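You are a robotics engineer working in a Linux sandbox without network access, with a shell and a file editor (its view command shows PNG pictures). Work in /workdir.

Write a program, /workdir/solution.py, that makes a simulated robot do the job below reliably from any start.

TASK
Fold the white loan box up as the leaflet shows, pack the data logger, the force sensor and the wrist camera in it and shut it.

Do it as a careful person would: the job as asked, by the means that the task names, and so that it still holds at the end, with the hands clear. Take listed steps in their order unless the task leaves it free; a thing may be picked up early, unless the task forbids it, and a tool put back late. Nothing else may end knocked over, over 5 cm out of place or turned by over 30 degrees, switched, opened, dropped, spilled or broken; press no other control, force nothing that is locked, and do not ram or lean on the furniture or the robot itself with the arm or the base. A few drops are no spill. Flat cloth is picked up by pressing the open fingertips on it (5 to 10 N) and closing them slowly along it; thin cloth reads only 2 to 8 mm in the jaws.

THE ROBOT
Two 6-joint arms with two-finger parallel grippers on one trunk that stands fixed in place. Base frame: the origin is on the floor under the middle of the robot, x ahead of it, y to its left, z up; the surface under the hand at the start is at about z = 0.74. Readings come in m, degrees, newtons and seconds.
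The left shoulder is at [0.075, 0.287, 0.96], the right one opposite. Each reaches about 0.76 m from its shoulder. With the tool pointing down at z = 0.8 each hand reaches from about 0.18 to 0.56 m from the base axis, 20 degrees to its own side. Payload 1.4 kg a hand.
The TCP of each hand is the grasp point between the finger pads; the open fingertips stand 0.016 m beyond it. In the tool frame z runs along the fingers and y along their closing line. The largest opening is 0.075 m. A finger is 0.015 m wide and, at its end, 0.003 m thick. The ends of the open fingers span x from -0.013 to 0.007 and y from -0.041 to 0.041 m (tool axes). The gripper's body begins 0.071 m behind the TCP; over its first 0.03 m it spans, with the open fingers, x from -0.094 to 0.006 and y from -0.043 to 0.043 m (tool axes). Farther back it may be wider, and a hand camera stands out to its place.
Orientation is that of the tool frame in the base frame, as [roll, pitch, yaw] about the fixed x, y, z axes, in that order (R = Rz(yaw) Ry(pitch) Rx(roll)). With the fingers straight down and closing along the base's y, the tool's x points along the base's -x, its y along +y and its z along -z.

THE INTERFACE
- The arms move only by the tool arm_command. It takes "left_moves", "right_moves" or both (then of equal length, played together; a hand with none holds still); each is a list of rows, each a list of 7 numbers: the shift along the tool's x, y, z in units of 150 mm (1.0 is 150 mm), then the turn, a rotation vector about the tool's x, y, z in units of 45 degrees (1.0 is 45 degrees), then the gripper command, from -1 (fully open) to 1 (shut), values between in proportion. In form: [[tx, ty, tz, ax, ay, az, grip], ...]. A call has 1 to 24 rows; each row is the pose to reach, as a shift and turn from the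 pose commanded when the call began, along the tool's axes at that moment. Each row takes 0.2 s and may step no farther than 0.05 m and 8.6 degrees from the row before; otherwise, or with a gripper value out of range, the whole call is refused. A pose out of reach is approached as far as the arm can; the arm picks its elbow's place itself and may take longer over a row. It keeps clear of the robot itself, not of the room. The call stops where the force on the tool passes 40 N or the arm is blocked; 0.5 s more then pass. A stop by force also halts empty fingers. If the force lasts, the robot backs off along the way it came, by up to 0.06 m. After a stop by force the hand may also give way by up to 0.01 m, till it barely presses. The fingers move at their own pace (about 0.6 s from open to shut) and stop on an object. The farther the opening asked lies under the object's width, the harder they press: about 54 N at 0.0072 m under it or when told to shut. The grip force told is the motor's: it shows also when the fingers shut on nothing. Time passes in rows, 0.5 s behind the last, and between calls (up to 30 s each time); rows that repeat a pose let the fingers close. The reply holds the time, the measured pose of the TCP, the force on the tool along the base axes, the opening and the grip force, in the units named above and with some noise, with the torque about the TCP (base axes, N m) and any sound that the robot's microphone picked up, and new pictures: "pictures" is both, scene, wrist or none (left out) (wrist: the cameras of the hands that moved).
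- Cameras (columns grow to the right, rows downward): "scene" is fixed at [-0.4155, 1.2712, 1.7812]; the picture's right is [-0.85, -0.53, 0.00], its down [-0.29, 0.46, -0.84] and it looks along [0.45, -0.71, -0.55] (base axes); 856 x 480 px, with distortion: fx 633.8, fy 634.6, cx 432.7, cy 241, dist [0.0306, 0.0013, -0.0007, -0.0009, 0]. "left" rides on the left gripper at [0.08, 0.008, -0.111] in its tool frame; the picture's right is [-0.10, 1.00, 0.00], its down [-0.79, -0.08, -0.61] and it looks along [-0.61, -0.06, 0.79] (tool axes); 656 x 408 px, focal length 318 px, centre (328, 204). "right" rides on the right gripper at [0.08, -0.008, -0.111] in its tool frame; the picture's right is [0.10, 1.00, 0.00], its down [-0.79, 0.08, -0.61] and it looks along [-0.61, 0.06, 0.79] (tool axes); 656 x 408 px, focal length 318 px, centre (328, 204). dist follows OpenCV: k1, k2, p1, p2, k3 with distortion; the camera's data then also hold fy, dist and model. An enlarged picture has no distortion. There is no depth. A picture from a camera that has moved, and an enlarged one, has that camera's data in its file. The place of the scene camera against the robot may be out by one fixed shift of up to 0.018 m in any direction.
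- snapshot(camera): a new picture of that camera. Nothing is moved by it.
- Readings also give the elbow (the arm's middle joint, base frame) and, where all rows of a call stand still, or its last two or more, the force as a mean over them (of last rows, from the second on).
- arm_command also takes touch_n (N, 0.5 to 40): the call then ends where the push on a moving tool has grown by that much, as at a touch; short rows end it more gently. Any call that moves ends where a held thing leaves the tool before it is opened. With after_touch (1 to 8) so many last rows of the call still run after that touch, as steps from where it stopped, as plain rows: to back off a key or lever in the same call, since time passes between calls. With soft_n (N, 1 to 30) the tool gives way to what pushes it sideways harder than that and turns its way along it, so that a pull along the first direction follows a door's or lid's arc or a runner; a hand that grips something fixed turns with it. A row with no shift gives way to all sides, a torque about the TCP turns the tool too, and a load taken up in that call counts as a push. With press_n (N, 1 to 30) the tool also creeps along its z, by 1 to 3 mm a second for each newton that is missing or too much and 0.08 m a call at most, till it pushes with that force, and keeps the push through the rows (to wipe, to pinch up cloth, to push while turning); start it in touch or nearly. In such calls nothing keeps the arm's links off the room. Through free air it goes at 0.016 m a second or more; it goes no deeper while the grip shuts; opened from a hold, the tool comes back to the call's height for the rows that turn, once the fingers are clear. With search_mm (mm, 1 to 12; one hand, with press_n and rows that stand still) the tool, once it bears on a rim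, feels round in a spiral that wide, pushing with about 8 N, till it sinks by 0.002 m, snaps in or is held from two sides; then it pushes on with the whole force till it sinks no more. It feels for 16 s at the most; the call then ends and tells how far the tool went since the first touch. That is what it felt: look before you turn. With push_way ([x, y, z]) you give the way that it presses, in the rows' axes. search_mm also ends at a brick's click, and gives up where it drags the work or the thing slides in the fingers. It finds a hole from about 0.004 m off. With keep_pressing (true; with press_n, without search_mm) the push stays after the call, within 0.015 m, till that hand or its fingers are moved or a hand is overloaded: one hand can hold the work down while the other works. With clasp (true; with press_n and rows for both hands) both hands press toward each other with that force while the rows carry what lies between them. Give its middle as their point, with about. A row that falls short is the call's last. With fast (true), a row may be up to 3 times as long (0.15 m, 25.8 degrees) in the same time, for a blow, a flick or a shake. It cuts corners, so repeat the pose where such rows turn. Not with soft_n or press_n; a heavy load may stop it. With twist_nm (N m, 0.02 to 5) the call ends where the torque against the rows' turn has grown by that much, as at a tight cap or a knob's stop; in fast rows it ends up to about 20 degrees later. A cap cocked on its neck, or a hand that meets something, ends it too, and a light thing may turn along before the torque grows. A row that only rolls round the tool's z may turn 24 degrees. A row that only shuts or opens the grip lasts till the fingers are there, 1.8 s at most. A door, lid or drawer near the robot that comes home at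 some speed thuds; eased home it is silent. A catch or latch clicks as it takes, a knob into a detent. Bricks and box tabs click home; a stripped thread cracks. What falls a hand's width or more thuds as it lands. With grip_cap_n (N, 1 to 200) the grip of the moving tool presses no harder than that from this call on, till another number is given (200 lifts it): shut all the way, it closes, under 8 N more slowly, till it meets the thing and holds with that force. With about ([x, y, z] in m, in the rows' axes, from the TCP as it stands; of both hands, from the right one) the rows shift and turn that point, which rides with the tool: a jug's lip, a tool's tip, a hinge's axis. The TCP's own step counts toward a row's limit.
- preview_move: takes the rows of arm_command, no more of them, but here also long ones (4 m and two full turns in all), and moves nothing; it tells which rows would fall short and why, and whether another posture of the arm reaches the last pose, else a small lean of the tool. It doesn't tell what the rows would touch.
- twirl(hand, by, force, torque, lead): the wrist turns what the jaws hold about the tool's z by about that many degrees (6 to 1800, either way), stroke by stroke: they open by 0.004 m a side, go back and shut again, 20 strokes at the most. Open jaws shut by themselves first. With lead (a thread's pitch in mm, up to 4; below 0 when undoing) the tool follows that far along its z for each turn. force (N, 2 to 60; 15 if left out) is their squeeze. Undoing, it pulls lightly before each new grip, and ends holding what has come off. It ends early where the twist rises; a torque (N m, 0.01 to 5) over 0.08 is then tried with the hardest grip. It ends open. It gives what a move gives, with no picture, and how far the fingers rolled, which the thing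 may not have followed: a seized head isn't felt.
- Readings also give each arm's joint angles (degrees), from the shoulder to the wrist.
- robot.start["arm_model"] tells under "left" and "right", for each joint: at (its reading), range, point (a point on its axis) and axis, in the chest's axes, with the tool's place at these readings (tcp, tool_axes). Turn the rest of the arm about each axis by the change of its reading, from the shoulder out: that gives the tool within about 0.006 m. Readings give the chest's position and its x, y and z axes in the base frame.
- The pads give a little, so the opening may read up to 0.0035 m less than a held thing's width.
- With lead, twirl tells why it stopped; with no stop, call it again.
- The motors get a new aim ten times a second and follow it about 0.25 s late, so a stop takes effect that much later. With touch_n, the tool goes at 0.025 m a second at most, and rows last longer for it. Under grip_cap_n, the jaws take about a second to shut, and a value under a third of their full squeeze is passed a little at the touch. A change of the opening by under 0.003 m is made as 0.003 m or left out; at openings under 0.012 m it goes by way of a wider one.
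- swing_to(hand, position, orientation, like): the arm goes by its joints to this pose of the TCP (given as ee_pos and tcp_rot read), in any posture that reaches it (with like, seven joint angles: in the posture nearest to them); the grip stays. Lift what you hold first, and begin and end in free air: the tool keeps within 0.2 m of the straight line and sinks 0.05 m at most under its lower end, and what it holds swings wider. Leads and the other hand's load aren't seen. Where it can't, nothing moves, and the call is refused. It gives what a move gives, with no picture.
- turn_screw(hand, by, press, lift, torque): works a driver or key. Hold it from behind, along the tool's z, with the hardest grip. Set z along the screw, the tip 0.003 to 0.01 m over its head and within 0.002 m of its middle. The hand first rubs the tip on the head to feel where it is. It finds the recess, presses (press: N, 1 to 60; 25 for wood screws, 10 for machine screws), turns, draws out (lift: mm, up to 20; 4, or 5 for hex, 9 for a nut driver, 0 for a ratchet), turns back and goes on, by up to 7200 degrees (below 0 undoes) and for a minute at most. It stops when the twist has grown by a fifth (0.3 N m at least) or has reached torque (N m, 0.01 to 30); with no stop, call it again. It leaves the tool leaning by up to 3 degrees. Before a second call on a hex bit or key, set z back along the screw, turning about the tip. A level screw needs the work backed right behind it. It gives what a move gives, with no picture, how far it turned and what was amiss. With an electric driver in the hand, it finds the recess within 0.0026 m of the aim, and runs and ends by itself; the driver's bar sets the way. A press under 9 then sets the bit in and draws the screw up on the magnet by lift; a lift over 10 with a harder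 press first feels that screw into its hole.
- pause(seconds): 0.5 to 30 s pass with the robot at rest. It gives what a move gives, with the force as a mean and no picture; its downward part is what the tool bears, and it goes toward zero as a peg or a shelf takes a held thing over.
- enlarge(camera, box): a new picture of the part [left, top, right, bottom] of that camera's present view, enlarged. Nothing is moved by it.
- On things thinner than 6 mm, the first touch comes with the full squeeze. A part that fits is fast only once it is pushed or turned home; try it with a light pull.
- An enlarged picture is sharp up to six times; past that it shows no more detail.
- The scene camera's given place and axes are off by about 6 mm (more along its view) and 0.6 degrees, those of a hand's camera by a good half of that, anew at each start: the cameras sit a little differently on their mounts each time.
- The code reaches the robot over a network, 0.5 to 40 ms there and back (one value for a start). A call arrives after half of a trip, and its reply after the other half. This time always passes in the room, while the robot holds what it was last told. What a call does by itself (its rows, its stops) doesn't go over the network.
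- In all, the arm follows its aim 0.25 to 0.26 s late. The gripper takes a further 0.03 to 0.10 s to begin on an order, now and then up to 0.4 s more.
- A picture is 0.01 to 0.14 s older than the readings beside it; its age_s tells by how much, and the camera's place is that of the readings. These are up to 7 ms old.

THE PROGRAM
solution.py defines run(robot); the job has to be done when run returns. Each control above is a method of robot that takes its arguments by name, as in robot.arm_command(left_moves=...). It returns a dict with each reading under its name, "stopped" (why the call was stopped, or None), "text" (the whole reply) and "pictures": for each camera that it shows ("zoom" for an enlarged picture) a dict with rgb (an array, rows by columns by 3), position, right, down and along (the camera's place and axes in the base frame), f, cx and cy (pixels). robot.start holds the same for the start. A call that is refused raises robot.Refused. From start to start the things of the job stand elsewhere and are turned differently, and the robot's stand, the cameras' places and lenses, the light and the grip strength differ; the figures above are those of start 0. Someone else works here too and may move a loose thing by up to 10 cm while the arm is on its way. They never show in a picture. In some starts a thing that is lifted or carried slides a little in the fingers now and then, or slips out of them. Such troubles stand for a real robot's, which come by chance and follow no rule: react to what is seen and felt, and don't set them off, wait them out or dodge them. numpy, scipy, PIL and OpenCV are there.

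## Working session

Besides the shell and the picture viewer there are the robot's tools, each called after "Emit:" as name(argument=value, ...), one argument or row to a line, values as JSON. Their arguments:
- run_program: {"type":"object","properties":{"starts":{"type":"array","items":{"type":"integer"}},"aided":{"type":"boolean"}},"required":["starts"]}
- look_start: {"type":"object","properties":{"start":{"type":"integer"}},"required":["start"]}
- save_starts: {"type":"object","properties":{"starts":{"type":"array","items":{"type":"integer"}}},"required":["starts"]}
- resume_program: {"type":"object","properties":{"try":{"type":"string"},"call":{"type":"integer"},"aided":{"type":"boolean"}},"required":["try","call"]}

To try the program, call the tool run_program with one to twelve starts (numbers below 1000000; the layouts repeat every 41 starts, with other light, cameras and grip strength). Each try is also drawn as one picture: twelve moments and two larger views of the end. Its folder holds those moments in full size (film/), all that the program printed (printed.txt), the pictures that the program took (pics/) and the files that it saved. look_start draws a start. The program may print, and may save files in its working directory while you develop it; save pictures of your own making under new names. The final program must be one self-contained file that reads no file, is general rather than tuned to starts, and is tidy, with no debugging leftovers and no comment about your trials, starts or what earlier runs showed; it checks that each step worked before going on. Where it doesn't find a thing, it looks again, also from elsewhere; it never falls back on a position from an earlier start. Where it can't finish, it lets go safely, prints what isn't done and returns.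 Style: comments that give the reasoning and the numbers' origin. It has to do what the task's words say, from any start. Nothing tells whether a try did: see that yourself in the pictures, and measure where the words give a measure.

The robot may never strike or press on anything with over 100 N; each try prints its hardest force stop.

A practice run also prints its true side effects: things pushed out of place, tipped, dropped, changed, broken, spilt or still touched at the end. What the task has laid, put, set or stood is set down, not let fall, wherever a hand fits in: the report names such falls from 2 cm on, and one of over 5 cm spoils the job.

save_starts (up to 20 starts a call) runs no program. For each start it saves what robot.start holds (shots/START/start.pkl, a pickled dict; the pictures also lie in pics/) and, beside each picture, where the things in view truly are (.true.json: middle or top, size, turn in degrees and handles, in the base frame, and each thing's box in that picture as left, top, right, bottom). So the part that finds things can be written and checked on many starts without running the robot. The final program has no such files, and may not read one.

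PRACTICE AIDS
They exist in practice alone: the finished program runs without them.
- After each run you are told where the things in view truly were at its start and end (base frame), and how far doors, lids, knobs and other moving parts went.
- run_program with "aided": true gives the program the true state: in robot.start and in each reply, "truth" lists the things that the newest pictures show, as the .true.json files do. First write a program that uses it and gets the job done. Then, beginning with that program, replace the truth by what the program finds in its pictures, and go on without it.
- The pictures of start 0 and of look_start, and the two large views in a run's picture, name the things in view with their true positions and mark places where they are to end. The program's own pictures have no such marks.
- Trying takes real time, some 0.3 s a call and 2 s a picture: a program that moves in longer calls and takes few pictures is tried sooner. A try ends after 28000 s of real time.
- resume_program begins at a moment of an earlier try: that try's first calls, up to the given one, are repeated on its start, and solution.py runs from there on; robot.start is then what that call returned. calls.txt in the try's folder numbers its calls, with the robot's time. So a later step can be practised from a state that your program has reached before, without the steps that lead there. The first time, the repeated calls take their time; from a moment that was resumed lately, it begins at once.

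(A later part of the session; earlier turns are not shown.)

Emit:
run_program(
  starts=[134,141,143,146,147,148,149,150,154],
  aided=true,
)

```text
start 134: the program ran to its end; ended at 1101 s after 582 calls; force stops 0; side effects: none; picture: runs/073_start134/film.png
truly, at the start (base frame, m): white loan box middle [0.49, 0.206, 0.741], turned 6.0 degrees; data logger middle [0.663, -0.059, 0.75], turned 112.0 degrees; white loan box inside top [0.49, 0.207, 0.743], turned 6.0 degrees; force sensor middle [0.263, -0.268, 0.75], turned 162.0 degrees; wrist camera middle [0.435, -0.169, 0.75], turned -111.0 degrees; white loan box left front ear middle [0.391, 0.087, 0.741], turned to -0.0 degrees (shut 90.0, open 0.0); white loan box left side middle [0.38, 0.194, 0.741], turned to 0.0 degrees (shut 90.0, open 0.0); white loan box front wall middle [0.502, 0.1, 0.741], turned to -0.0 degrees (shut 90.0, open 0.0); white loan box wall top middle [0.505, 0.072, 0.741], turned to -0.0 degrees (shut 90.0, open 0.0); white loan box inner wall middle [0.507, 0.045, 0.741], turned to 0.0 degrees (shut 90.0, open 0.0); white loan box left back ear middle [0.369, 0.299, 0.741], turned to 0.0 degrees (shut 90.0, open 0.0); white loan box back wall middle [0.479, 0.311, 0.741], turned to -0.0 degrees (shut 90.0, open 0.0); white loan box right front ear middle [0.612, 0.11, 0.741], turned to -0.0 degrees (shut 90.0, open 0.0); white loan box right side middle [0.601, 0.217, 0.741], turned to 0.0 degrees (shut 90.0, open 0.0); white loan box left lid wing middle [0.368, 0.404, 0.741], turned to 0.0 degrees (shut 90.0, open 0.0); white loan box lid middle [0.468, 0.412, 0.741], turned to 0.0 degrees (shut 90.0, open 0.0)
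truly, at the end (base frame, m): white loan box wall top middle [0.374, -0.062, 0.791], turned to 85.1 degrees (shut 90.0, open 0.0); white loan box front wall middle [0.374, -0.065, 0.766], turned to 89.4 degrees (shut 90.0, open 0.0); white loan box inner wall middle [0.374, -0.058, 0.767], turned to 94.1 degrees (shut 90.0, open 0.0); white loan box lid middle [0.372, 0.024, 0.789], turned to 93.8 degrees (shut 90.0, open 0.0); white loan box back wall middle [0.37, 0.099, 0.766], turned to 87.6 degrees (shut 90.0, open 0.0); white loan box left side middle [0.285, 0.015, 0.766], turned to 89.5 degrees (shut 90.0, open 0.0); white loan box left lid wing middle [0.289, 0.019, 0.77], turned to 87.8 degrees (shut 90.0, open 0.0); white loan box right side middle [0.459, 0.019, 0.766], turned to 89.5 degrees (shut 90.0, open 0.0)
truly, parts that move: white loan box left front ear turns from 90 (shut) to 0 (open) degrees: -0 at the start, -6.5 to 149.8 on the way, 89.6 at the end; white loan box left side turns from 90 (shut) to 0 (open) degrees: 0 at the start, 0 to 139 on the way, 89.5 at the end; white loan box front wall turns from 90 (shut) to 0 (open) degrees: -0 at the start, -3.5 to 90.6 on the way, 89.4 at the end; white loan box wall top turns from 90 (shut) to 0 (open) degrees: -0 at the start, -0.1 to 96.9 on the way, 85.1 at the end; white loan box inner wall turns from 90 (shut) to 0 (open) degrees: 0 at the start, 0 to 108.6 on the way, 94.1 at the end; white loan box left back ear turns from 90 (shut) to 0 (open) degrees: 0 at the start, -6.7 to 149.4 on the way, 89.7 at the end; white loan box back wall turns from 90 (shut) to 0 (open) degrees: -0 at the start, -5.5 to 90.5 on the way, 87.6 at the end; white loan box right front ear turns from 90 (shut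) to 0 (open) degrees: -0 at the start, -6.7 to 148.2 on the way, 89.6 at the end
Could not fold the wings: stopped in row 10 (right hand): the held thing left the tool; the commanded pose is now the measured one
The box is folded, packed and shut.

start 141: the program ran to its end; ended at 1059 s after 560 calls; force stops 0; side effects: none; picture: runs/073_start141/film.png
truly, at the start (base frame, m): white loan box middle [0.426, 0.17, 0.741], turned 39.0 degrees; data logger middle [0.327, -0.103, 0.75], turned -145.0 degrees; white loan box inside top [0.425, 0.171, 0.743], turned 39.0 degrees; force sensor middle [0.486, -0.186, 0.75], turned 58.0 degrees; wrist camera middle [0.237, -0.16, 0.75], turned -135.0 degrees; white loan box left back ear middle [0.274, 0.182, 0.741], turned to 0.0 degrees (shut 90.0, open 0.0); white loan box left side middle [0.34, 0.1, 0.741], turned to 0.0 degrees (shut 90.0, open 0.0); white loan box left front ear middle [0.408, 0.016, 0.741], turned to -0.0 degrees (shut 90.0, open 0.0); white loan box back wall middle [0.359, 0.252, 0.741], turned to -0.0 degrees (shut 90.0, open 0.0); white loan box left lid wing middle [0.215, 0.269, 0.741], turned to 0.0 degrees (shut 90.0, open 0.0); white loan box lid middle [0.295, 0.33, 0.741], turned to 0.0 degrees (shut 90.0, open 0.0); white loan box front wall middle [0.494, 0.087, 0.741], turned to -0.0 degrees (shut 90.0, open 0.0); white loan box right back ear middle [0.446, 0.322, 0.741], turned to 0.0 degrees (shut 90.0, open 0.0); white loan box right side middle [0.513, 0.24, 0.741], turned to 0.0 degrees (shut 90.0, open 0.0); white loan box inner wall middle [0.528, 0.045, 0.741], turned to 0.0 degrees (shut 90.0, open 0.0); white loan box wall top middle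 [0.511, 0.066, 0.741], turned to -0.0 degrees (shut 90.0, open 0.0)
truly, at the end (base frame, m): white loan box wall top middle [0.384, -0.063, 0.791], turned to 87.0 degrees (shut 90.0, open 0.0); white loan box front wall middle [0.384, -0.067, 0.766], turned to 89.4 degrees (shut 90.0, open 0.0); white loan box inner wall middle [0.384, -0.059, 0.767], turned to 92.2 degrees (shut 90.0, open 0.0); white loan box lid flap middle [0.384, -0.055, 0.767], turned to 86.0 degrees (shut 90.0, open 0.0); white loan box back wall middle [0.381, 0.098, 0.766], turned to 87.5 degrees (shut 90.0, open 0.0); white loan box lid middle [0.382, 0.022, 0.789], turned to 93.7 degrees (shut 90.0, open 0.0); white loan box left side middle [0.296, 0.014, 0.766], turned to 89.4 degrees (shut 90.0, open 0.0); white loan box left lid wing middle [0.3, 0.018, 0.77], turned to 87.8 degrees (shut 90.0, open 0.0); white loan box right side middle [0.469, 0.017, 0.766], turned to 89.4 degrees (shut 90.0, open 0.0); leaflet middle [0.703, 0.305, 0.873], turned -78.0 degrees
truly, parts that move: white loan box left back ear turns from 90 (shut) to 0 (open) degrees: 0 at the start, -6.8 to 149.1 on the way, 89.4 at the end; white loan box left side turns from 90 (shut) to 0 (open) degrees: 0 at the start, 0 to 139.2 on the way, 89.4 at the end; white loan box left front ear turns from 90 (shut) to 0 (open) degrees: -0 at the start, -6.7 to 149.1 on the way, 89.6 at the end; white loan box back wall turns from 90 (shut) to 0 (open) degrees: -0 at the start, -3.6 to 90.5 on the way, 87.5 at the end; white loan box left lid wing turns from 90 (shut) to 0 (open) degrees: 0 at the start, 0 to 147.4 on the way, 87.8 at the end; white loan box lid turns from 90 (shut) to 0 (open) degrees: 0 at the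 start, -4.7 to 93.7 on the way, 93.7 at the end; white loan box front wall turns from 90 (shut) to 0 (open) degrees: -0 at the start, -3.7 to 90.7 on the way, 89.4 at the end; white loan box right back ear turns from 90 (shut) to 0 (open) degrees: 0 at the start, -8.9 to 148.1 on the way, 89.4 at the end
Could not fold the sides: the far side has stayed flat
The box is folded, packed and shut.

start 143: the program ran to its end; ended at 1025 s after 529 calls; force stops 0; side effects: none; picture: runs/073_start143/film.png
truly, at the start (base frame, m): white loan box middle [0.504, 0.068, 0.741], turned -4.0 degrees; data logger middle [0.484, -0.183, 0.75], turned 64.0 degrees; white loan box inside top [0.505, 0.07, 0.743], turned -4.0 degrees; force sensor middle [0.481, -0.278, 0.75], turned -32.0 degrees; wrist camera middle [0.361, -0.249, 0.75], turned -93.0 degrees; white loan box left side middle [0.394, 0.076, 0.741], turned to 0.0 degrees (shut 90.0, open 0.0); white loan box inner wall middle [0.492, -0.093, 0.741], turned to 0.0 degrees (shut 90.0, open 0.0); white loan box left back ear middle [0.402, 0.182, 0.741], turned to 0.0 degrees (shut 90.0, open 0.0); white loan box left front ear middle [0.385, -0.031, 0.741], turned to -0.0 degrees (shut 90.0, open 0.0); white loan box wall top middle [0.494, -0.066, 0.741], turned to -0.0 degrees (shut 90.0, open 0.0); white loan box front wall middle [0.496, -0.038, 0.741], turned to -0.0 degrees (shut 90.0, open 0.0); white loan box left lid wing middle [0.42, 0.285, 0.741], turned to 0.0 degrees (shut 90.0, open 0.0); white loan box back wall middle [0.513, 0.174, 0.741], turned to -0.0 degrees (shut 90.0, open 0.0); white loan box right front ear middle [0.607, -0.048, 0.741], turned to -0.0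 degrees (shut 90.0, open 0.0); white loan box lid middle [0.52, 0.275, 0.741], turned to 0.0 degrees (shut 90.0, open 0.0); white loan box right side middle [0.615, 0.059, 0.741], turned to 0.0 degrees (shut 90.0, open 0.0)
truly, at the end (base frame, m): white loan box wall top middle [0.378, -0.068, 0.791], turned to 85.6 degrees (shut 90.0, open 0.0); white loan box front wall middle [0.378, -0.071, 0.766], turned to 89.4 degrees (shut 90.0, open 0.0); white loan box inner wall middle [0.378, -0.064, 0.767], turned to 93.5 degrees (shut 90.0, open 0.0); white loan box lid flap middle [0.378, -0.059, 0.769], turned to 86.7 degrees (shut 90.0, open 0.0); white loan box lid middle [0.379, 0.018, 0.79], turned to 93.0 degrees (shut 90.0, open 0.0); white loan box back wall middle [0.38, 0.094, 0.766], turned to 87.4 degrees (shut 90.0, open 0.0); white loan box left lid wing middle [0.296, 0.016, 0.771], turned to 87.9 degrees (shut 90.0, open 0.0); white loan box left side middle [0.292, 0.012, 0.766], turned to 89.3 degrees (shut 90.0, open 0.0); white loan box right side middle [0.466, 0.01, 0.766], turned to 89.3 degrees (shut 90.0, open 0.0)
truly, parts that move: white loan box left side turns from 90 (shut) to 0 (open) degrees: 0 at the start, 0 to 139 on the way, 89.3 at the end; white loan box inner wall turns from 90 (shut) to 0 (open) degrees: 0 at the start, 0 to 109 on the way, 93.5 at the end; white loan box left back ear turns from 90 (shut) to 0 (open) degrees: 0 at the start, -6.8 to 149.1 on the way, 89.4 at the end; white loan box left front ear turns from 90 (shut) to 0 (open) degrees: -0 at the start, -6.6 to 149.4 on the way, 89.6 at the end; white loan box wall top turns from 90 (shut) to 0 (open) degrees: -0 at the start, -0 to 90.4 on the way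, 85.6 at the end; white loan box front wall turns from 90 (shut) to 0 (open) degrees: -0 at the start, -2.5 to 90.6 on the way, 89.4 at the end; white loan box left lid wing turns from 90 (shut) to 0 (open) degrees: 0 at the start, 0 to 147.7 on the way, 87.9 at the end; white loan box back wall turns from 90 (shut) to 0 (open) degrees: -0 at the start, -2.9 to 90.5 on the way, 87.4 at the end
The box is folded, packed and shut.

start 146: the program ran to its end; ended at 1006 s after 535 calls; force stops 0; side effects: none; picture: runs/073_start146/film.png
truly, at the start (base frame, m): white loan box middle [0.402, 0.118, 0.741], turned 7.0 degrees; data logger middle [0.292, -0.13, 0.75], turned -66.0 degrees; white loan box inside top [0.402, 0.12, 0.743], turned 7.0 degrees; force sensor middle [0.478, -0.267, 0.75], turned 37.0 degrees; wrist camera middle [0.465, -0.187, 0.75], turned -157.0 degrees; white loan box left side middle [0.292, 0.105, 0.741], turned to 0.0 degrees (shut 90.0, open 0.0); white loan box left front ear middle [0.304, -0.001, 0.741], turned to -0.0 degrees (shut 90.0, open 0.0); white loan box left back ear middle [0.28, 0.21, 0.741], turned to 0.0 degrees (shut 90.0, open 0.0); white loan box front wall middle [0.415, 0.013, 0.741], turned to -0.0 degrees (shut 90.0, open 0.0); white loan box inner wall middle [0.421, -0.042, 0.741], turned to 0.0 degrees (shut 90.0, open 0.0); white loan box back wall middle [0.39, 0.224, 0.741], turned to -0.0 degrees (shut 90.0, open 0.0); white loan box wall top middle [0.418, -0.015, 0.741], turned to -0.0 degrees (shut 90.0, open 0.0); white loan box right side middle [0.513, 0.131, 0.741], turned to 0.0 degrees (shut 90.0, open 0.0); white loan box right front ear middle [0.525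, 0.024, 0.741], turned to -0.0 degrees (shut 90.0, open 0.0); white loan box left lid wing middle [0.278, 0.315, 0.741], turned to 0.0 degrees (shut 90.0, open 0.0); white loan box right back ear middle [0.5, 0.236, 0.741], turned to 0.0 degrees (shut 90.0, open 0.0)
truly, at the end (base frame, m): white loan box wall top middle [0.381, -0.06, 0.791], turned to 86.0 degrees (shut 90.0, open 0.0); white loan box front wall middle [0.381, -0.064, 0.766], turned to 89.4 degrees (shut 90.0, open 0.0); white loan box inner wall middle [0.381, -0.057, 0.767], turned to 93.1 degrees (shut 90.0, open 0.0); white loan box back wall middle [0.376, 0.101, 0.766], turned to 87.5 degrees (shut 90.0, open 0.0); white loan box lid middle [0.378, 0.025, 0.788], turned to 94.1 degrees (shut 90.0, open 0.0); white loan box left side middle [0.292, 0.016, 0.766], turned to 89.5 degrees (shut 90.0, open 0.0); white loan box left lid wing middle [0.296, 0.02, 0.769], turned to 87.8 degrees (shut 90.0, open 0.0); white loan box right side middle [0.465, 0.021, 0.766], turned to 89.5 degrees (shut 90.0, open 0.0)
truly, parts that move: white loan box left side turns from 90 (shut) to 0 (open) degrees: 0 at the start, 0 to 138.5 on the way, 89.5 at the end; white loan box left front ear turns from 90 (shut) to 0 (open) degrees: -0 at the start, -5.7 to 149.5 on the way, 89.6 at the end; white loan box left back ear turns from 90 (shut) to 0 (open) degrees: 0 at the start, -5.9 to 149.3 on the way, 89.4 at the end; white loan box front wall turns from 90 (shut) to 0 (open) degrees: -0 at the start, -3.5 to 90.6 on the way, 89.4 at the end; white loan box inner wall turns from 90 (shut) to 0 (open) degrees: 0 at the start, 0 to 108.3 on the way, 93.1 at the end; white loan box back wall turns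 from 90 (shut) to 0 (open) degrees: -0 at the start, -5.3 to 90.5 on the way, 87.5 at the end; white loan box wall top turns from 90 (shut) to 0 (open) degrees: -0 at the start, -0 to 97.2 on the way, 86 at the end; white loan box right side turns from 90 (shut) to 0 (open) degrees: 0 at the start, 0 to 139.6 on the way, 89.5 at the end
The box is folded, packed and shut.

start 147: the program ran to its end; ended at 1003 s after 526 calls; force stops 0; side effects: none; picture: runs/073_start147/film.png
truly, at the start (base frame, m): white loan box middle [0.386, 0.074, 0.741], turned 7.0 degrees; data logger middle [0.372, -0.218, 0.75], turned 169.0 degrees; white loan box inside top [0.386, 0.076, 0.743], turned 7.0 degrees; force sensor middle [0.615, -0.121, 0.75], turned -94.0 degrees; wrist camera middle [0.385, -0.136, 0.75], turned 97.0 degrees; white loan box left side middle [0.275, 0.061, 0.741], turned to -0.0 degrees (shut 90.0, open 0.0); white loan box left back ear middle [0.264, 0.166, 0.741], turned to 0.0 degrees (shut 90.0, open 0.0); white loan box back wall middle [0.374, 0.18, 0.741], turned to 0.0 degrees (shut 90.0, open 0.0); white loan box left front ear middle [0.288, -0.045, 0.741], turned to -0.0 degrees (shut 90.0, open 0.0); white loan box front wall middle [0.398, -0.032, 0.741], turned to -0.0 degrees (shut 90.0, open 0.0); white loan box inner wall middle [0.404, -0.086, 0.741], turned to -0.0 degrees (shut 90.0, open 0.0); white loan box wall top middle [0.401, -0.059, 0.741], turned to -0.0 degrees (shut 90.0, open 0.0); white loan box right side middle [0.496, 0.087, 0.741], turned to -0.0 degrees (shut 90.0, open 0.0); white loan box left lid wing middle [0.262, 0.272, 0.741], turned to 0.0 degrees (shut 90.0, open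 0.0); white loan box right back ear middle [0.484, 0.192, 0.741], turned to 0.0 degrees (shut 90.0, open 0.0); white loan box lid middle [0.362, 0.28, 0.741], turned to 0.0 degrees (shut 90.0, open 0.0)
truly, at the end (base frame, m): white loan box wall top middle [0.378, -0.057, 0.791], turned to 86.3 degrees (shut 90.0, open 0.0); white loan box front wall middle [0.378, -0.06, 0.766], turned to 89.4 degrees (shut 90.0, open 0.0); white loan box inner wall middle [0.378, -0.053, 0.767], turned to 92.9 degrees (shut 90.0, open 0.0); white loan box left back ear middle [0.315, 0.099, 0.766], turned to 89.5 degrees (shut 90.0, open 0.0); white loan box left side middle [0.289, 0.02, 0.766], turned to 89.6 degrees (shut 90.0, open 0.0); white loan box back wall middle [0.374, 0.104, 0.766], turned to 87.5 degrees (shut 90.0, open 0.0); white loan box left lid wing middle [0.293, 0.025, 0.769], turned to 87.8 degrees (shut 90.0, open 0.0); white loan box lid middle [0.376, 0.029, 0.788], turned to 94.3 degrees (shut 90.0, open 0.0); white loan box right side middle [0.463, 0.024, 0.766], turned to 89.6 degrees (shut 90.0, open 0.0)
truly, parts that move: white loan box left side turns from 90 (shut) to 0 (open) degrees: -0 at the start, -0.1 to 139 on the way, 89.6 at the end; white loan box left back ear turns from 90 (shut) to 0 (open) degrees: 0 at the start, -6.6 to 148.5 on the way, 89.5 at the end; white loan box back wall turns from 90 (shut) to 0 (open) degrees: 0 at the start, -3.6 to 90.5 on the way, 87.5 at the end; white loan box left front ear turns from 90 (shut) to 0 (open) degrees: -0 at the start, -6.5 to 149.4 on the way, 89.6 at the end; white loan box front wall turns from 90 (shut) to 0 (open) degrees: -0 at the start, -3 to 90.6 on the way, 89.4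 at the end; white loan box inner wall turns from 90 (shut) to 0 (open) degrees: -0 at the start, -0 to 107.9 on the way, 92.9 at the end; white loan box wall top turns from 90 (shut) to 0 (open) degrees: -0 at the start, -0 to 97.3 on the way, 86.3 at the end; white loan box right side turns from 90 (shut) to 0 (open) degrees: -0 at the start, -0 to 140.5 on the way, 89.6 at the end
The box is folded, packed and shut.

start 148: the program ran to its end; ended at 1376 s after 710 calls; force stops 0; side effects: loan box lid is still touched; picture: runs/073_start148/film.png
truly, at the start (base frame, m): white loan box middle [0.433, 0.086, 0.741], turned -6.0 degrees; data logger middle [0.582, -0.123, 0.75], turned -73.0 degrees; white loan box inside top [0.434, 0.088, 0.743], turned -6.0 degrees; force sensor middle [0.45, -0.206, 0.75], turned 50.0 degrees; wrist camera middle [0.452, -0.338, 0.75], turned 171.0 degrees; white loan box left side middle [0.323, 0.098, 0.741], turned to 0.0 degrees (shut 90.0, open 0.0); white loan box left back ear middle [0.334, 0.203, 0.741], turned to 0.0 degrees (shut 90.0, open 0.0); white loan box left front ear middle [0.312, -0.009, 0.741], turned to -0.0 degrees (shut 90.0, open 0.0); white loan box back wall middle [0.445, 0.192, 0.741], turned to -0.0 degrees (shut 90.0, open 0.0); white loan box front wall middle [0.422, -0.02, 0.741], turned to -0.0 degrees (shut 90.0, open 0.0); white loan box inner wall middle [0.416, -0.075, 0.741], turned to 0.0 degrees (shut 90.0, open 0.0); white loan box wall top middle [0.419, -0.047, 0.741], turned to -0.0 degrees (shut 90.0, open 0.0); white loan box left lid wing middle [0.356, 0.306, 0.741], turned to 0.0 degrees (shut 90.0, open 0.0); white loan box right side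 middle [0.544, 0.074, 0.741], turned to 0.0 degrees (shut 90.0, open 0.0); white loan box lid middle [0.456, 0.292, 0.741], turned to 0.0 degrees (shut 90.0, open 0.0); white loan box right back ear middle [0.555, 0.179, 0.741], turned to 0.0 degrees (shut 90.0, open 0.0)
truly, at the end (base frame, m): white loan box middle [0.385, 0.037, 0.741], turned 7.0 degrees; data logger middle [0.343, 0.06, 0.753], turned -173.0 degrees; white loan box inside top [0.385, 0.039, 0.743], turned 7.0 degrees; force sensor middle [0.416, 0.036, 0.753], turned 50.0 degrees; wrist camera middle [0.347, 0.003, 0.753], turned -173.0 degrees; white loan box lid middle [0.379, 0.084, 0.847], turned to 57.4 degrees (shut 90.0, open 0.0); white loan box wall top middle [0.395, -0.041, 0.791], turned to 88.4 degrees (shut 90.0, open 0.0); white loan box back wall middle [0.374, 0.125, 0.765], turned to 72.6 degrees (shut 90.0, open 0.0); white loan box front wall middle [0.396, -0.044, 0.766], turned to 89.4 degrees (shut 90.0, open 0.0); white loan box left front ear middle [0.338, -0.048, 0.766], turned to 89.6 degrees (shut 90.0, open 0.0); white loan box left back ear middle [0.317, 0.108, 0.766], turned to 88.7 degrees (shut 90.0, open 0.0); white loan box right back ear middle [0.434, 0.123, 0.766], turned to 88.3 degrees (shut 90.0, open 0.0); white loan box left lid wing middle [0.299, 0.057, 0.837], turned to 87.7 degrees (shut 90.0, open 0.0); white loan box right lid wing middle [0.464, 0.078, 0.837], turned to 86.3 degrees (shut 90.0, open 0.0); white loan box lid flap middle [0.388, 0.016, 0.91], turned to 37.6 degrees (shut 90.0, open 0.0); white loan box left side middle [0.299, 0.026, 0.766], turned to 89.2 degrees (shut 90.0, open 0.0)
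truly, parts that move: white loan box left side turns from 90 (shut) to 0 (open) degrees: 0 at the start, 0 to 139.1 on the way, 89.2 at the end; white loan box left back ear turns from 90 (shut) to 0 (open) degrees: 0 at the start, -6.8 to 149.3 on the way, 88.7 at the end; white loan box left front ear turns from 90 (shut) to 0 (open) degrees: -0 at the start, -6.7 to 149.8 on the way, 89.6 at the end; white loan box back wall turns from 90 (shut) to 0 (open) degrees: -0 at the start, -3.5 to 90.5 on the way, 72.6 at the end; white loan box front wall turns from 90 (shut) to 0 (open) degrees: -0 at the start, -3.4 to 90.7 on the way, 89.4 at the end; white loan box inner wall turns from 90 (shut) to 0 (open) degrees: 0 at the start, 0 to 108.8 on the way, 90.8 at the end; white loan box wall top turns from 90 (shut) to 0 (open) degrees: -0 at the start, -0 to 95.7 on the way, 88.4 at the end; white loan box left lid wing turns from 90 (shut) to 0 (open) degrees: 0 at the start, 0 to 148 on the way, 87.7 at the end
Could not shut the box: the lid is caught on a wall
Could not shut the box: the lid is caught on a wall
Could not shut the box: the lid is caught on a wall
Could not shut the box: the lid is caught on a wall
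Could not shut the box: the lid is caught on a wall
Could not shut the box: a move fell short
Could not shut the box: the lid is caught on a wall
Could not shut the box: a move fell short
Could not shut the box: the lid is caught on a wall
Not done: shut the box

start 149: the program ran to its end; ended at 1049 s after 560 calls; force stops 0; side effects: none; picture: runs/073_start149/film.png
truly, at the start (base frame, m): white loan box middle [0.433, 0.143, 0.741], turned -3.0 degrees; data logger middle [0.599, -0.198, 0.75], turned -168.0 degrees; white loan box inside top [0.433, 0.144, 0.743], turned -3.0 degrees; force sensor middle [0.573, -0.095, 0.75], turned -98.0 degrees; wrist camera middle [0.354, -0.21, 0.75], turned 171.0 degrees; white loan box left side middle [0.322, 0.148, 0.741], turned to 0.0 degrees (shut 90.0, open 0.0); white loan box left front ear middle [0.316, 0.041, 0.741], turned to -0.0 degrees (shut 90.0, open 0.0); white loan box front wall middle [0.427, 0.036, 0.741], turned to -0.0 degrees (shut 90.0, open 0.0); white loan box left back ear middle [0.328, 0.254, 0.741], turned to 0.0 degrees (shut 90.0, open 0.0); white loan box wall top middle [0.426, 0.009, 0.741], turned to -0.0 degrees (shut 90.0, open 0.0); white loan box inner wall middle [0.425, -0.019, 0.741], turned to 0.0 degrees (shut 90.0, open 0.0); white loan box back wall middle [0.438, 0.249, 0.741], turned to -0.0 degrees (shut 90.0, open 0.0); white loan box right side middle [0.544, 0.137, 0.741], turned to 0.0 degrees (shut 90.0, open 0.0); white loan box right front ear middle [0.538, 0.029, 0.741], turned to -0.0 degrees (shut 90.0, open 0.0); white loan box left lid wing middle [0.343, 0.358, 0.741], turned to 0.0 degrees (shut 90.0, open 0.0);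 white loan box right back ear middle [0.549, 0.242, 0.741], turned to 0.0 degrees (shut 90.0, open 0.0)
truly, at the end (base frame, m): white loan box wall top middle [0.382, -0.054, 0.791], turned to 85.3 degrees (shut 90.0, open 0.0); white loan box front wall middle [0.382, -0.058, 0.766], turned to 89.4 degrees (shut 90.0, open 0.0); white loan box inner wall middle [0.382, -0.051, 0.767], turned to 93.9 degrees (shut 90.0, open 0.0); white loan box lid flap middle [0.382, -0.046, 0.769], turned to 86.7 degrees (shut 90.0, open 0.0); white loan box lid middle [0.378, 0.031, 0.79], turned to 92.9 degrees (shut 90.0, open 0.0); white loan box left lid wing middle [0.296, 0.025, 0.771], turned to 87.8 degrees (shut 90.0, open 0.0); white loan box left side middle [0.292, 0.02, 0.766], turned to 89.3 degrees (shut 90.0, open 0.0); white loan box back wall middle [0.375, 0.107, 0.766], turned to 87.4 degrees (shut 90.0, open 0.0); white loan box right side middle [0.465, 0.028, 0.766], turned to 89.5 degrees (shut 90.0, open 0.0)
truly, parts that move: white loan box left side turns from 90 (shut) to 0 (open) degrees: 0 at the start, 0 to 138.1 on the way, 89.3 at the end; white loan box left front ear turns from 90 (shut) to 0 (open) degrees: -0 at the start, -5.1 to 150.5 on the way, 89.6 at the end; white loan box front wall turns from 90 (shut) to 0 (open) degrees: -0 at the start, -4.2 to 90.6 on the way, 89.4 at the end; white loan box left back ear turns from 90 (shut) to 0 (open) degrees: 0 at the start, -5.3 to 148.8 on the way, 89.4 at the end; white loan box wall top turns from 90 (shut) to 0 (open) degrees: -0 at the start, -0 to 97 on the way, 85.3 at the end; white loan box inner wall turns from 90 (shut) to 0 (open) degrees: 0 at the start, 0 to 108.1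 on the way, 93.9 at the end; white loan box back wall turns from 90 (shut) to 0 (open) degrees: -0 at the start, -5.4 to 90.5 on the way, 87.4 at the end; white loan box right side turns from 90 (shut) to 0 (open) degrees: 0 at the start, 0 to 140.2 on the way, 89.5 at the end
Could not fold the wings: the far wing is not in the jaws, which read 0.0 mm
Could not pack the instruments: stopped in row 7 (right hand): the held thing left the tool; the commanded pose is now the measured one
The box is folded, packed and shut.

start 150: the program ran to its end; ended at 1113 s after 583 calls; force stops 0; side effects: none; picture: runs/073_start150/film.png
truly, at the start (base frame, m): white loan box middle [0.489, 0.203, 0.741], turned 17.0 degrees; data logger middle [0.568, -0.051, 0.75], turned 113.0 degrees; white loan box inside top [0.489, 0.205, 0.743], turned 17.0 degrees; force sensor middle [0.378, -0.046, 0.75], turned 35.0 degrees; wrist camera middle [0.681, -0.068, 0.75], turned 4.0 degrees; white loan box left back ear middle [0.352, 0.271, 0.741], turned to 0.0 degrees (shut 90.0, open 0.0); white loan box left side middle [0.383, 0.17, 0.741], turned to 0.0 degrees (shut 90.0, open 0.0); white loan box back wall middle [0.458, 0.305, 0.741], turned to -0.0 degrees (shut 90.0, open 0.0); white loan box left lid wing middle [0.331, 0.374, 0.741], turned to 0.0 degrees (shut 90.0, open 0.0); white loan box lid middle [0.428, 0.401, 0.741], turned to 0.0 degrees (shut 90.0, open 0.0); white loan box left front ear middle [0.415, 0.067, 0.741], turned to -0.0 degrees (shut 90.0, open 0.0); white loan box right back ear middle [0.564, 0.337, 0.741], turned to 0.0 degrees (shut 90.0, open 0.0); white loan box front wall middle [0.521, 0.101, 0.741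], turned to -0.0 degrees (shut 90.0, open 0.0); white loan box lid flap middle [0.399, 0.493, 0.741], turned to 0.0 degrees (shut 90.0, open 0.0); white loan box right lid wing middle [0.523, 0.434, 0.741], turned to 0.0 degrees (shut 90.0, open 0.0); white loan box right side middle [0.596, 0.236, 0.741], turned to 0.0 degrees (shut 90.0, open 0.0)
truly, at the end (base frame, m): white loan box wall top middle [0.377, -0.062, 0.791], turned to 85.3 degrees (shut 90.0, open 0.0); white loan box front wall middle [0.377, -0.065, 0.766], turned to 89.4 degrees (shut 90.0, open 0.0); white loan box inner wall middle [0.376, -0.058, 0.767], turned to 93.8 degrees (shut 90.0, open 0.0); white loan box back wall middle [0.373, 0.099, 0.766], turned to 87.6 degrees (shut 90.0, open 0.0); white loan box lid middle [0.374, 0.023, 0.787], turned to 94.7 degrees (shut 90.0, open 0.0); white loan box left side middle [0.288, 0.014, 0.766], turned to 89.6 degrees (shut 90.0, open 0.0); white loan box left lid wing middle [0.292, 0.019, 0.769], turned to 88.2 degrees (shut 90.0, open 0.0); white loan box right side middle [0.461, 0.018, 0.766], turned to 89.6 degrees (shut 90.0, open 0.0)
truly, parts that move: white loan box left back ear turns from 90 (shut) to 0 (open) degrees: 0 at the start, -6.7 to 149.8 on the way, 89.5 at the end; white loan box left side turns from 90 (shut) to 0 (open) degrees: 0 at the start, 0 to 139.3 on the way, 89.6 at the end; white loan box back wall turns from 90 (shut) to 0 (open) degrees: -0 at the start, -4.5 to 90.5 on the way, 87.6 at the end; white loan box left lid wing turns from 90 (shut) to 0 (open) degrees: 0 at the start, 0 to 148.4 on the way, 88.2 at the end; white loan box lid turns from 90 (shut) to 0 (open) degrees: 0 at the start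, -2.6 to 94.7 on the way, 94.7 at the end; white loan box left front ear turns from 90 (shut) to 0 (open) degrees: -0 at the start, -6.7 to 150.1 on the way, 89.6 at the end; white loan box right back ear turns from 90 (shut) to 0 (open) degrees: 0 at the start, -7.1 to 148.1 on the way, 89.4 at the end; white loan box front wall turns from 90 (shut) to 0 (open) degrees: -0 at the start, -4.8 to 90.7 on the way, 89.4 at the end
The box is folded, packed and shut.

start 154: the program ran to its end; ended at 1037 s after 556 calls; force stops 0; side effects: none; picture: runs/073_start154/film.png
truly, at the start (base frame, m): white loan box middle [0.318, 0.215, 0.741], turned 37.0 degrees; data logger middle [0.331, -0.122, 0.75], turned 168.0 degrees; white loan box inside top [0.317, 0.217, 0.743], turned 37.0 degrees; force sensor middle [0.238, -0.111, 0.75], turned -5.0 degrees; wrist camera middle [0.442, -0.069, 0.75], turned 143.0 degrees; white loan box right side middle [0.407, 0.282, 0.741], turned to 0.0 degrees (shut 90.0, open 0.0); white loan box right back ear middle [0.344, 0.367, 0.741], turned to 0.0 degrees (shut 90.0, open 0.0); white loan box back wall middle [0.255, 0.301, 0.741], turned to -0.0 degrees (shut 90.0, open 0.0); white loan box right front ear middle [0.471, 0.195, 0.741], turned to -0.0 degrees (shut 90.0, open 0.0); white loan box front wall middle [0.381, 0.13, 0.741], turned to -0.0 degrees (shut 90.0, open 0.0); white loan box right lid wing middle [0.274, 0.445, 0.741], turned to 0.0 degrees (shut 90.0, open 0.0); white loan box wall top middle [0.398, 0.108, 0.741], turned to -0.0 degrees (shut 90.0, open 0.0); white loan box lid middle [0.194, 0.382, 0.741], turned to -0.0 degrees (shut 90.0, open 0.0); white loan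 box left side middle [0.229, 0.149, 0.741], turned to 0.0 degrees (shut 90.0, open 0.0); white loan box left back ear middle [0.166, 0.234, 0.741], turned to 0.0 degrees (shut 90.0, open 0.0); white loan box inner wall middle [0.414, 0.086, 0.741], turned to -0.0 degrees (shut 90.0, open 0.0)
truly, at the end (base frame, m): white loan box wall top middle [0.365, -0.061, 0.791], turned to 85.8 degrees (shut 90.0, open 0.0); white loan box front wall middle [0.366, -0.064, 0.766], turned to 89.4 degrees (shut 90.0, open 0.0); white loan box inner wall middle [0.365, -0.057, 0.767], turned to 93.3 degrees (shut 90.0, open 0.0); white loan box lid flap middle [0.365, -0.053, 0.77], turned to 87.0 degrees (shut 90.0, open 0.0); white loan box back wall middle [0.359, 0.1, 0.766], turned to 87.4 degrees (shut 90.0, open 0.0); white loan box lid middle [0.362, 0.025, 0.79], turned to 92.6 degrees (shut 90.0, open 0.0); white loan box left lid wing middle [0.28, 0.018, 0.772], turned to 87.7 degrees (shut 90.0, open 0.0); white loan box left side middle [0.276, 0.014, 0.766], turned to 89.2 degrees (shut 90.0, open 0.0); white loan box right side middle [0.449, 0.021, 0.766], turned to 90.4 degrees (shut 90.0, open 0.0); leaflet middle [0.63, 0.189, 0.873], turned -99.0 degrees
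truly, parts that move: white loan box right side turns from 90 (shut) to 0 (open) degrees: 0 at the start, 0 to 139.7 on the way, 90.4 at the end; white loan box right back ear turns from 90 (shut) to 0 (open) degrees: 0 at the start, -7.5 to 147.9 on the way, 89.5 at the end; white loan box back wall turns from 90 (shut) to 0 (open) degrees: -0 at the start, -5.4 to 90.5 on the way, 87.4 at the end; white loan box right front ear turns from 90 (shut) to 0 (open) degrees: -0 at the start, -7.3 to 148.3 on the way, 89.6 at the end; white loan box front wall turns from 90 (shut) to 0 (open) degrees: -0 at the start, -3.4 to 90.6 on the way, 89.4 at the end; white loan box right lid wing turns from 90 (shut) to 0 (open) degrees: 0 at the start, 0 to 145.6 on the way, 88 at the end; white loan box wall top turns from 90 (shut) to 0 (open) degrees: -0 at the start, -0 to 98 on the way, 85.8 at the end; white loan box lid turns from 90 (shut) to 0 (open) degrees: -0 at the start, -3.3 to 92.6 on the way, 92.6 at the end
The box is folded, packed and shut.
```

```bash
cd /workdir && ls && wc -l src/*
```

```text
dev
pics
runs
shots
solution.py
src
src_071
start0
   72 src/a_head.py
  213 src/b_arm.py
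  109 src/c_rig.py
   69 src/d_model.py
  171 src/e_view.py
   97 src/f_find.py
  206 src/g_bench.py
  140 src/h_items.py
  545 src/i_fold.py
 1622 total
```

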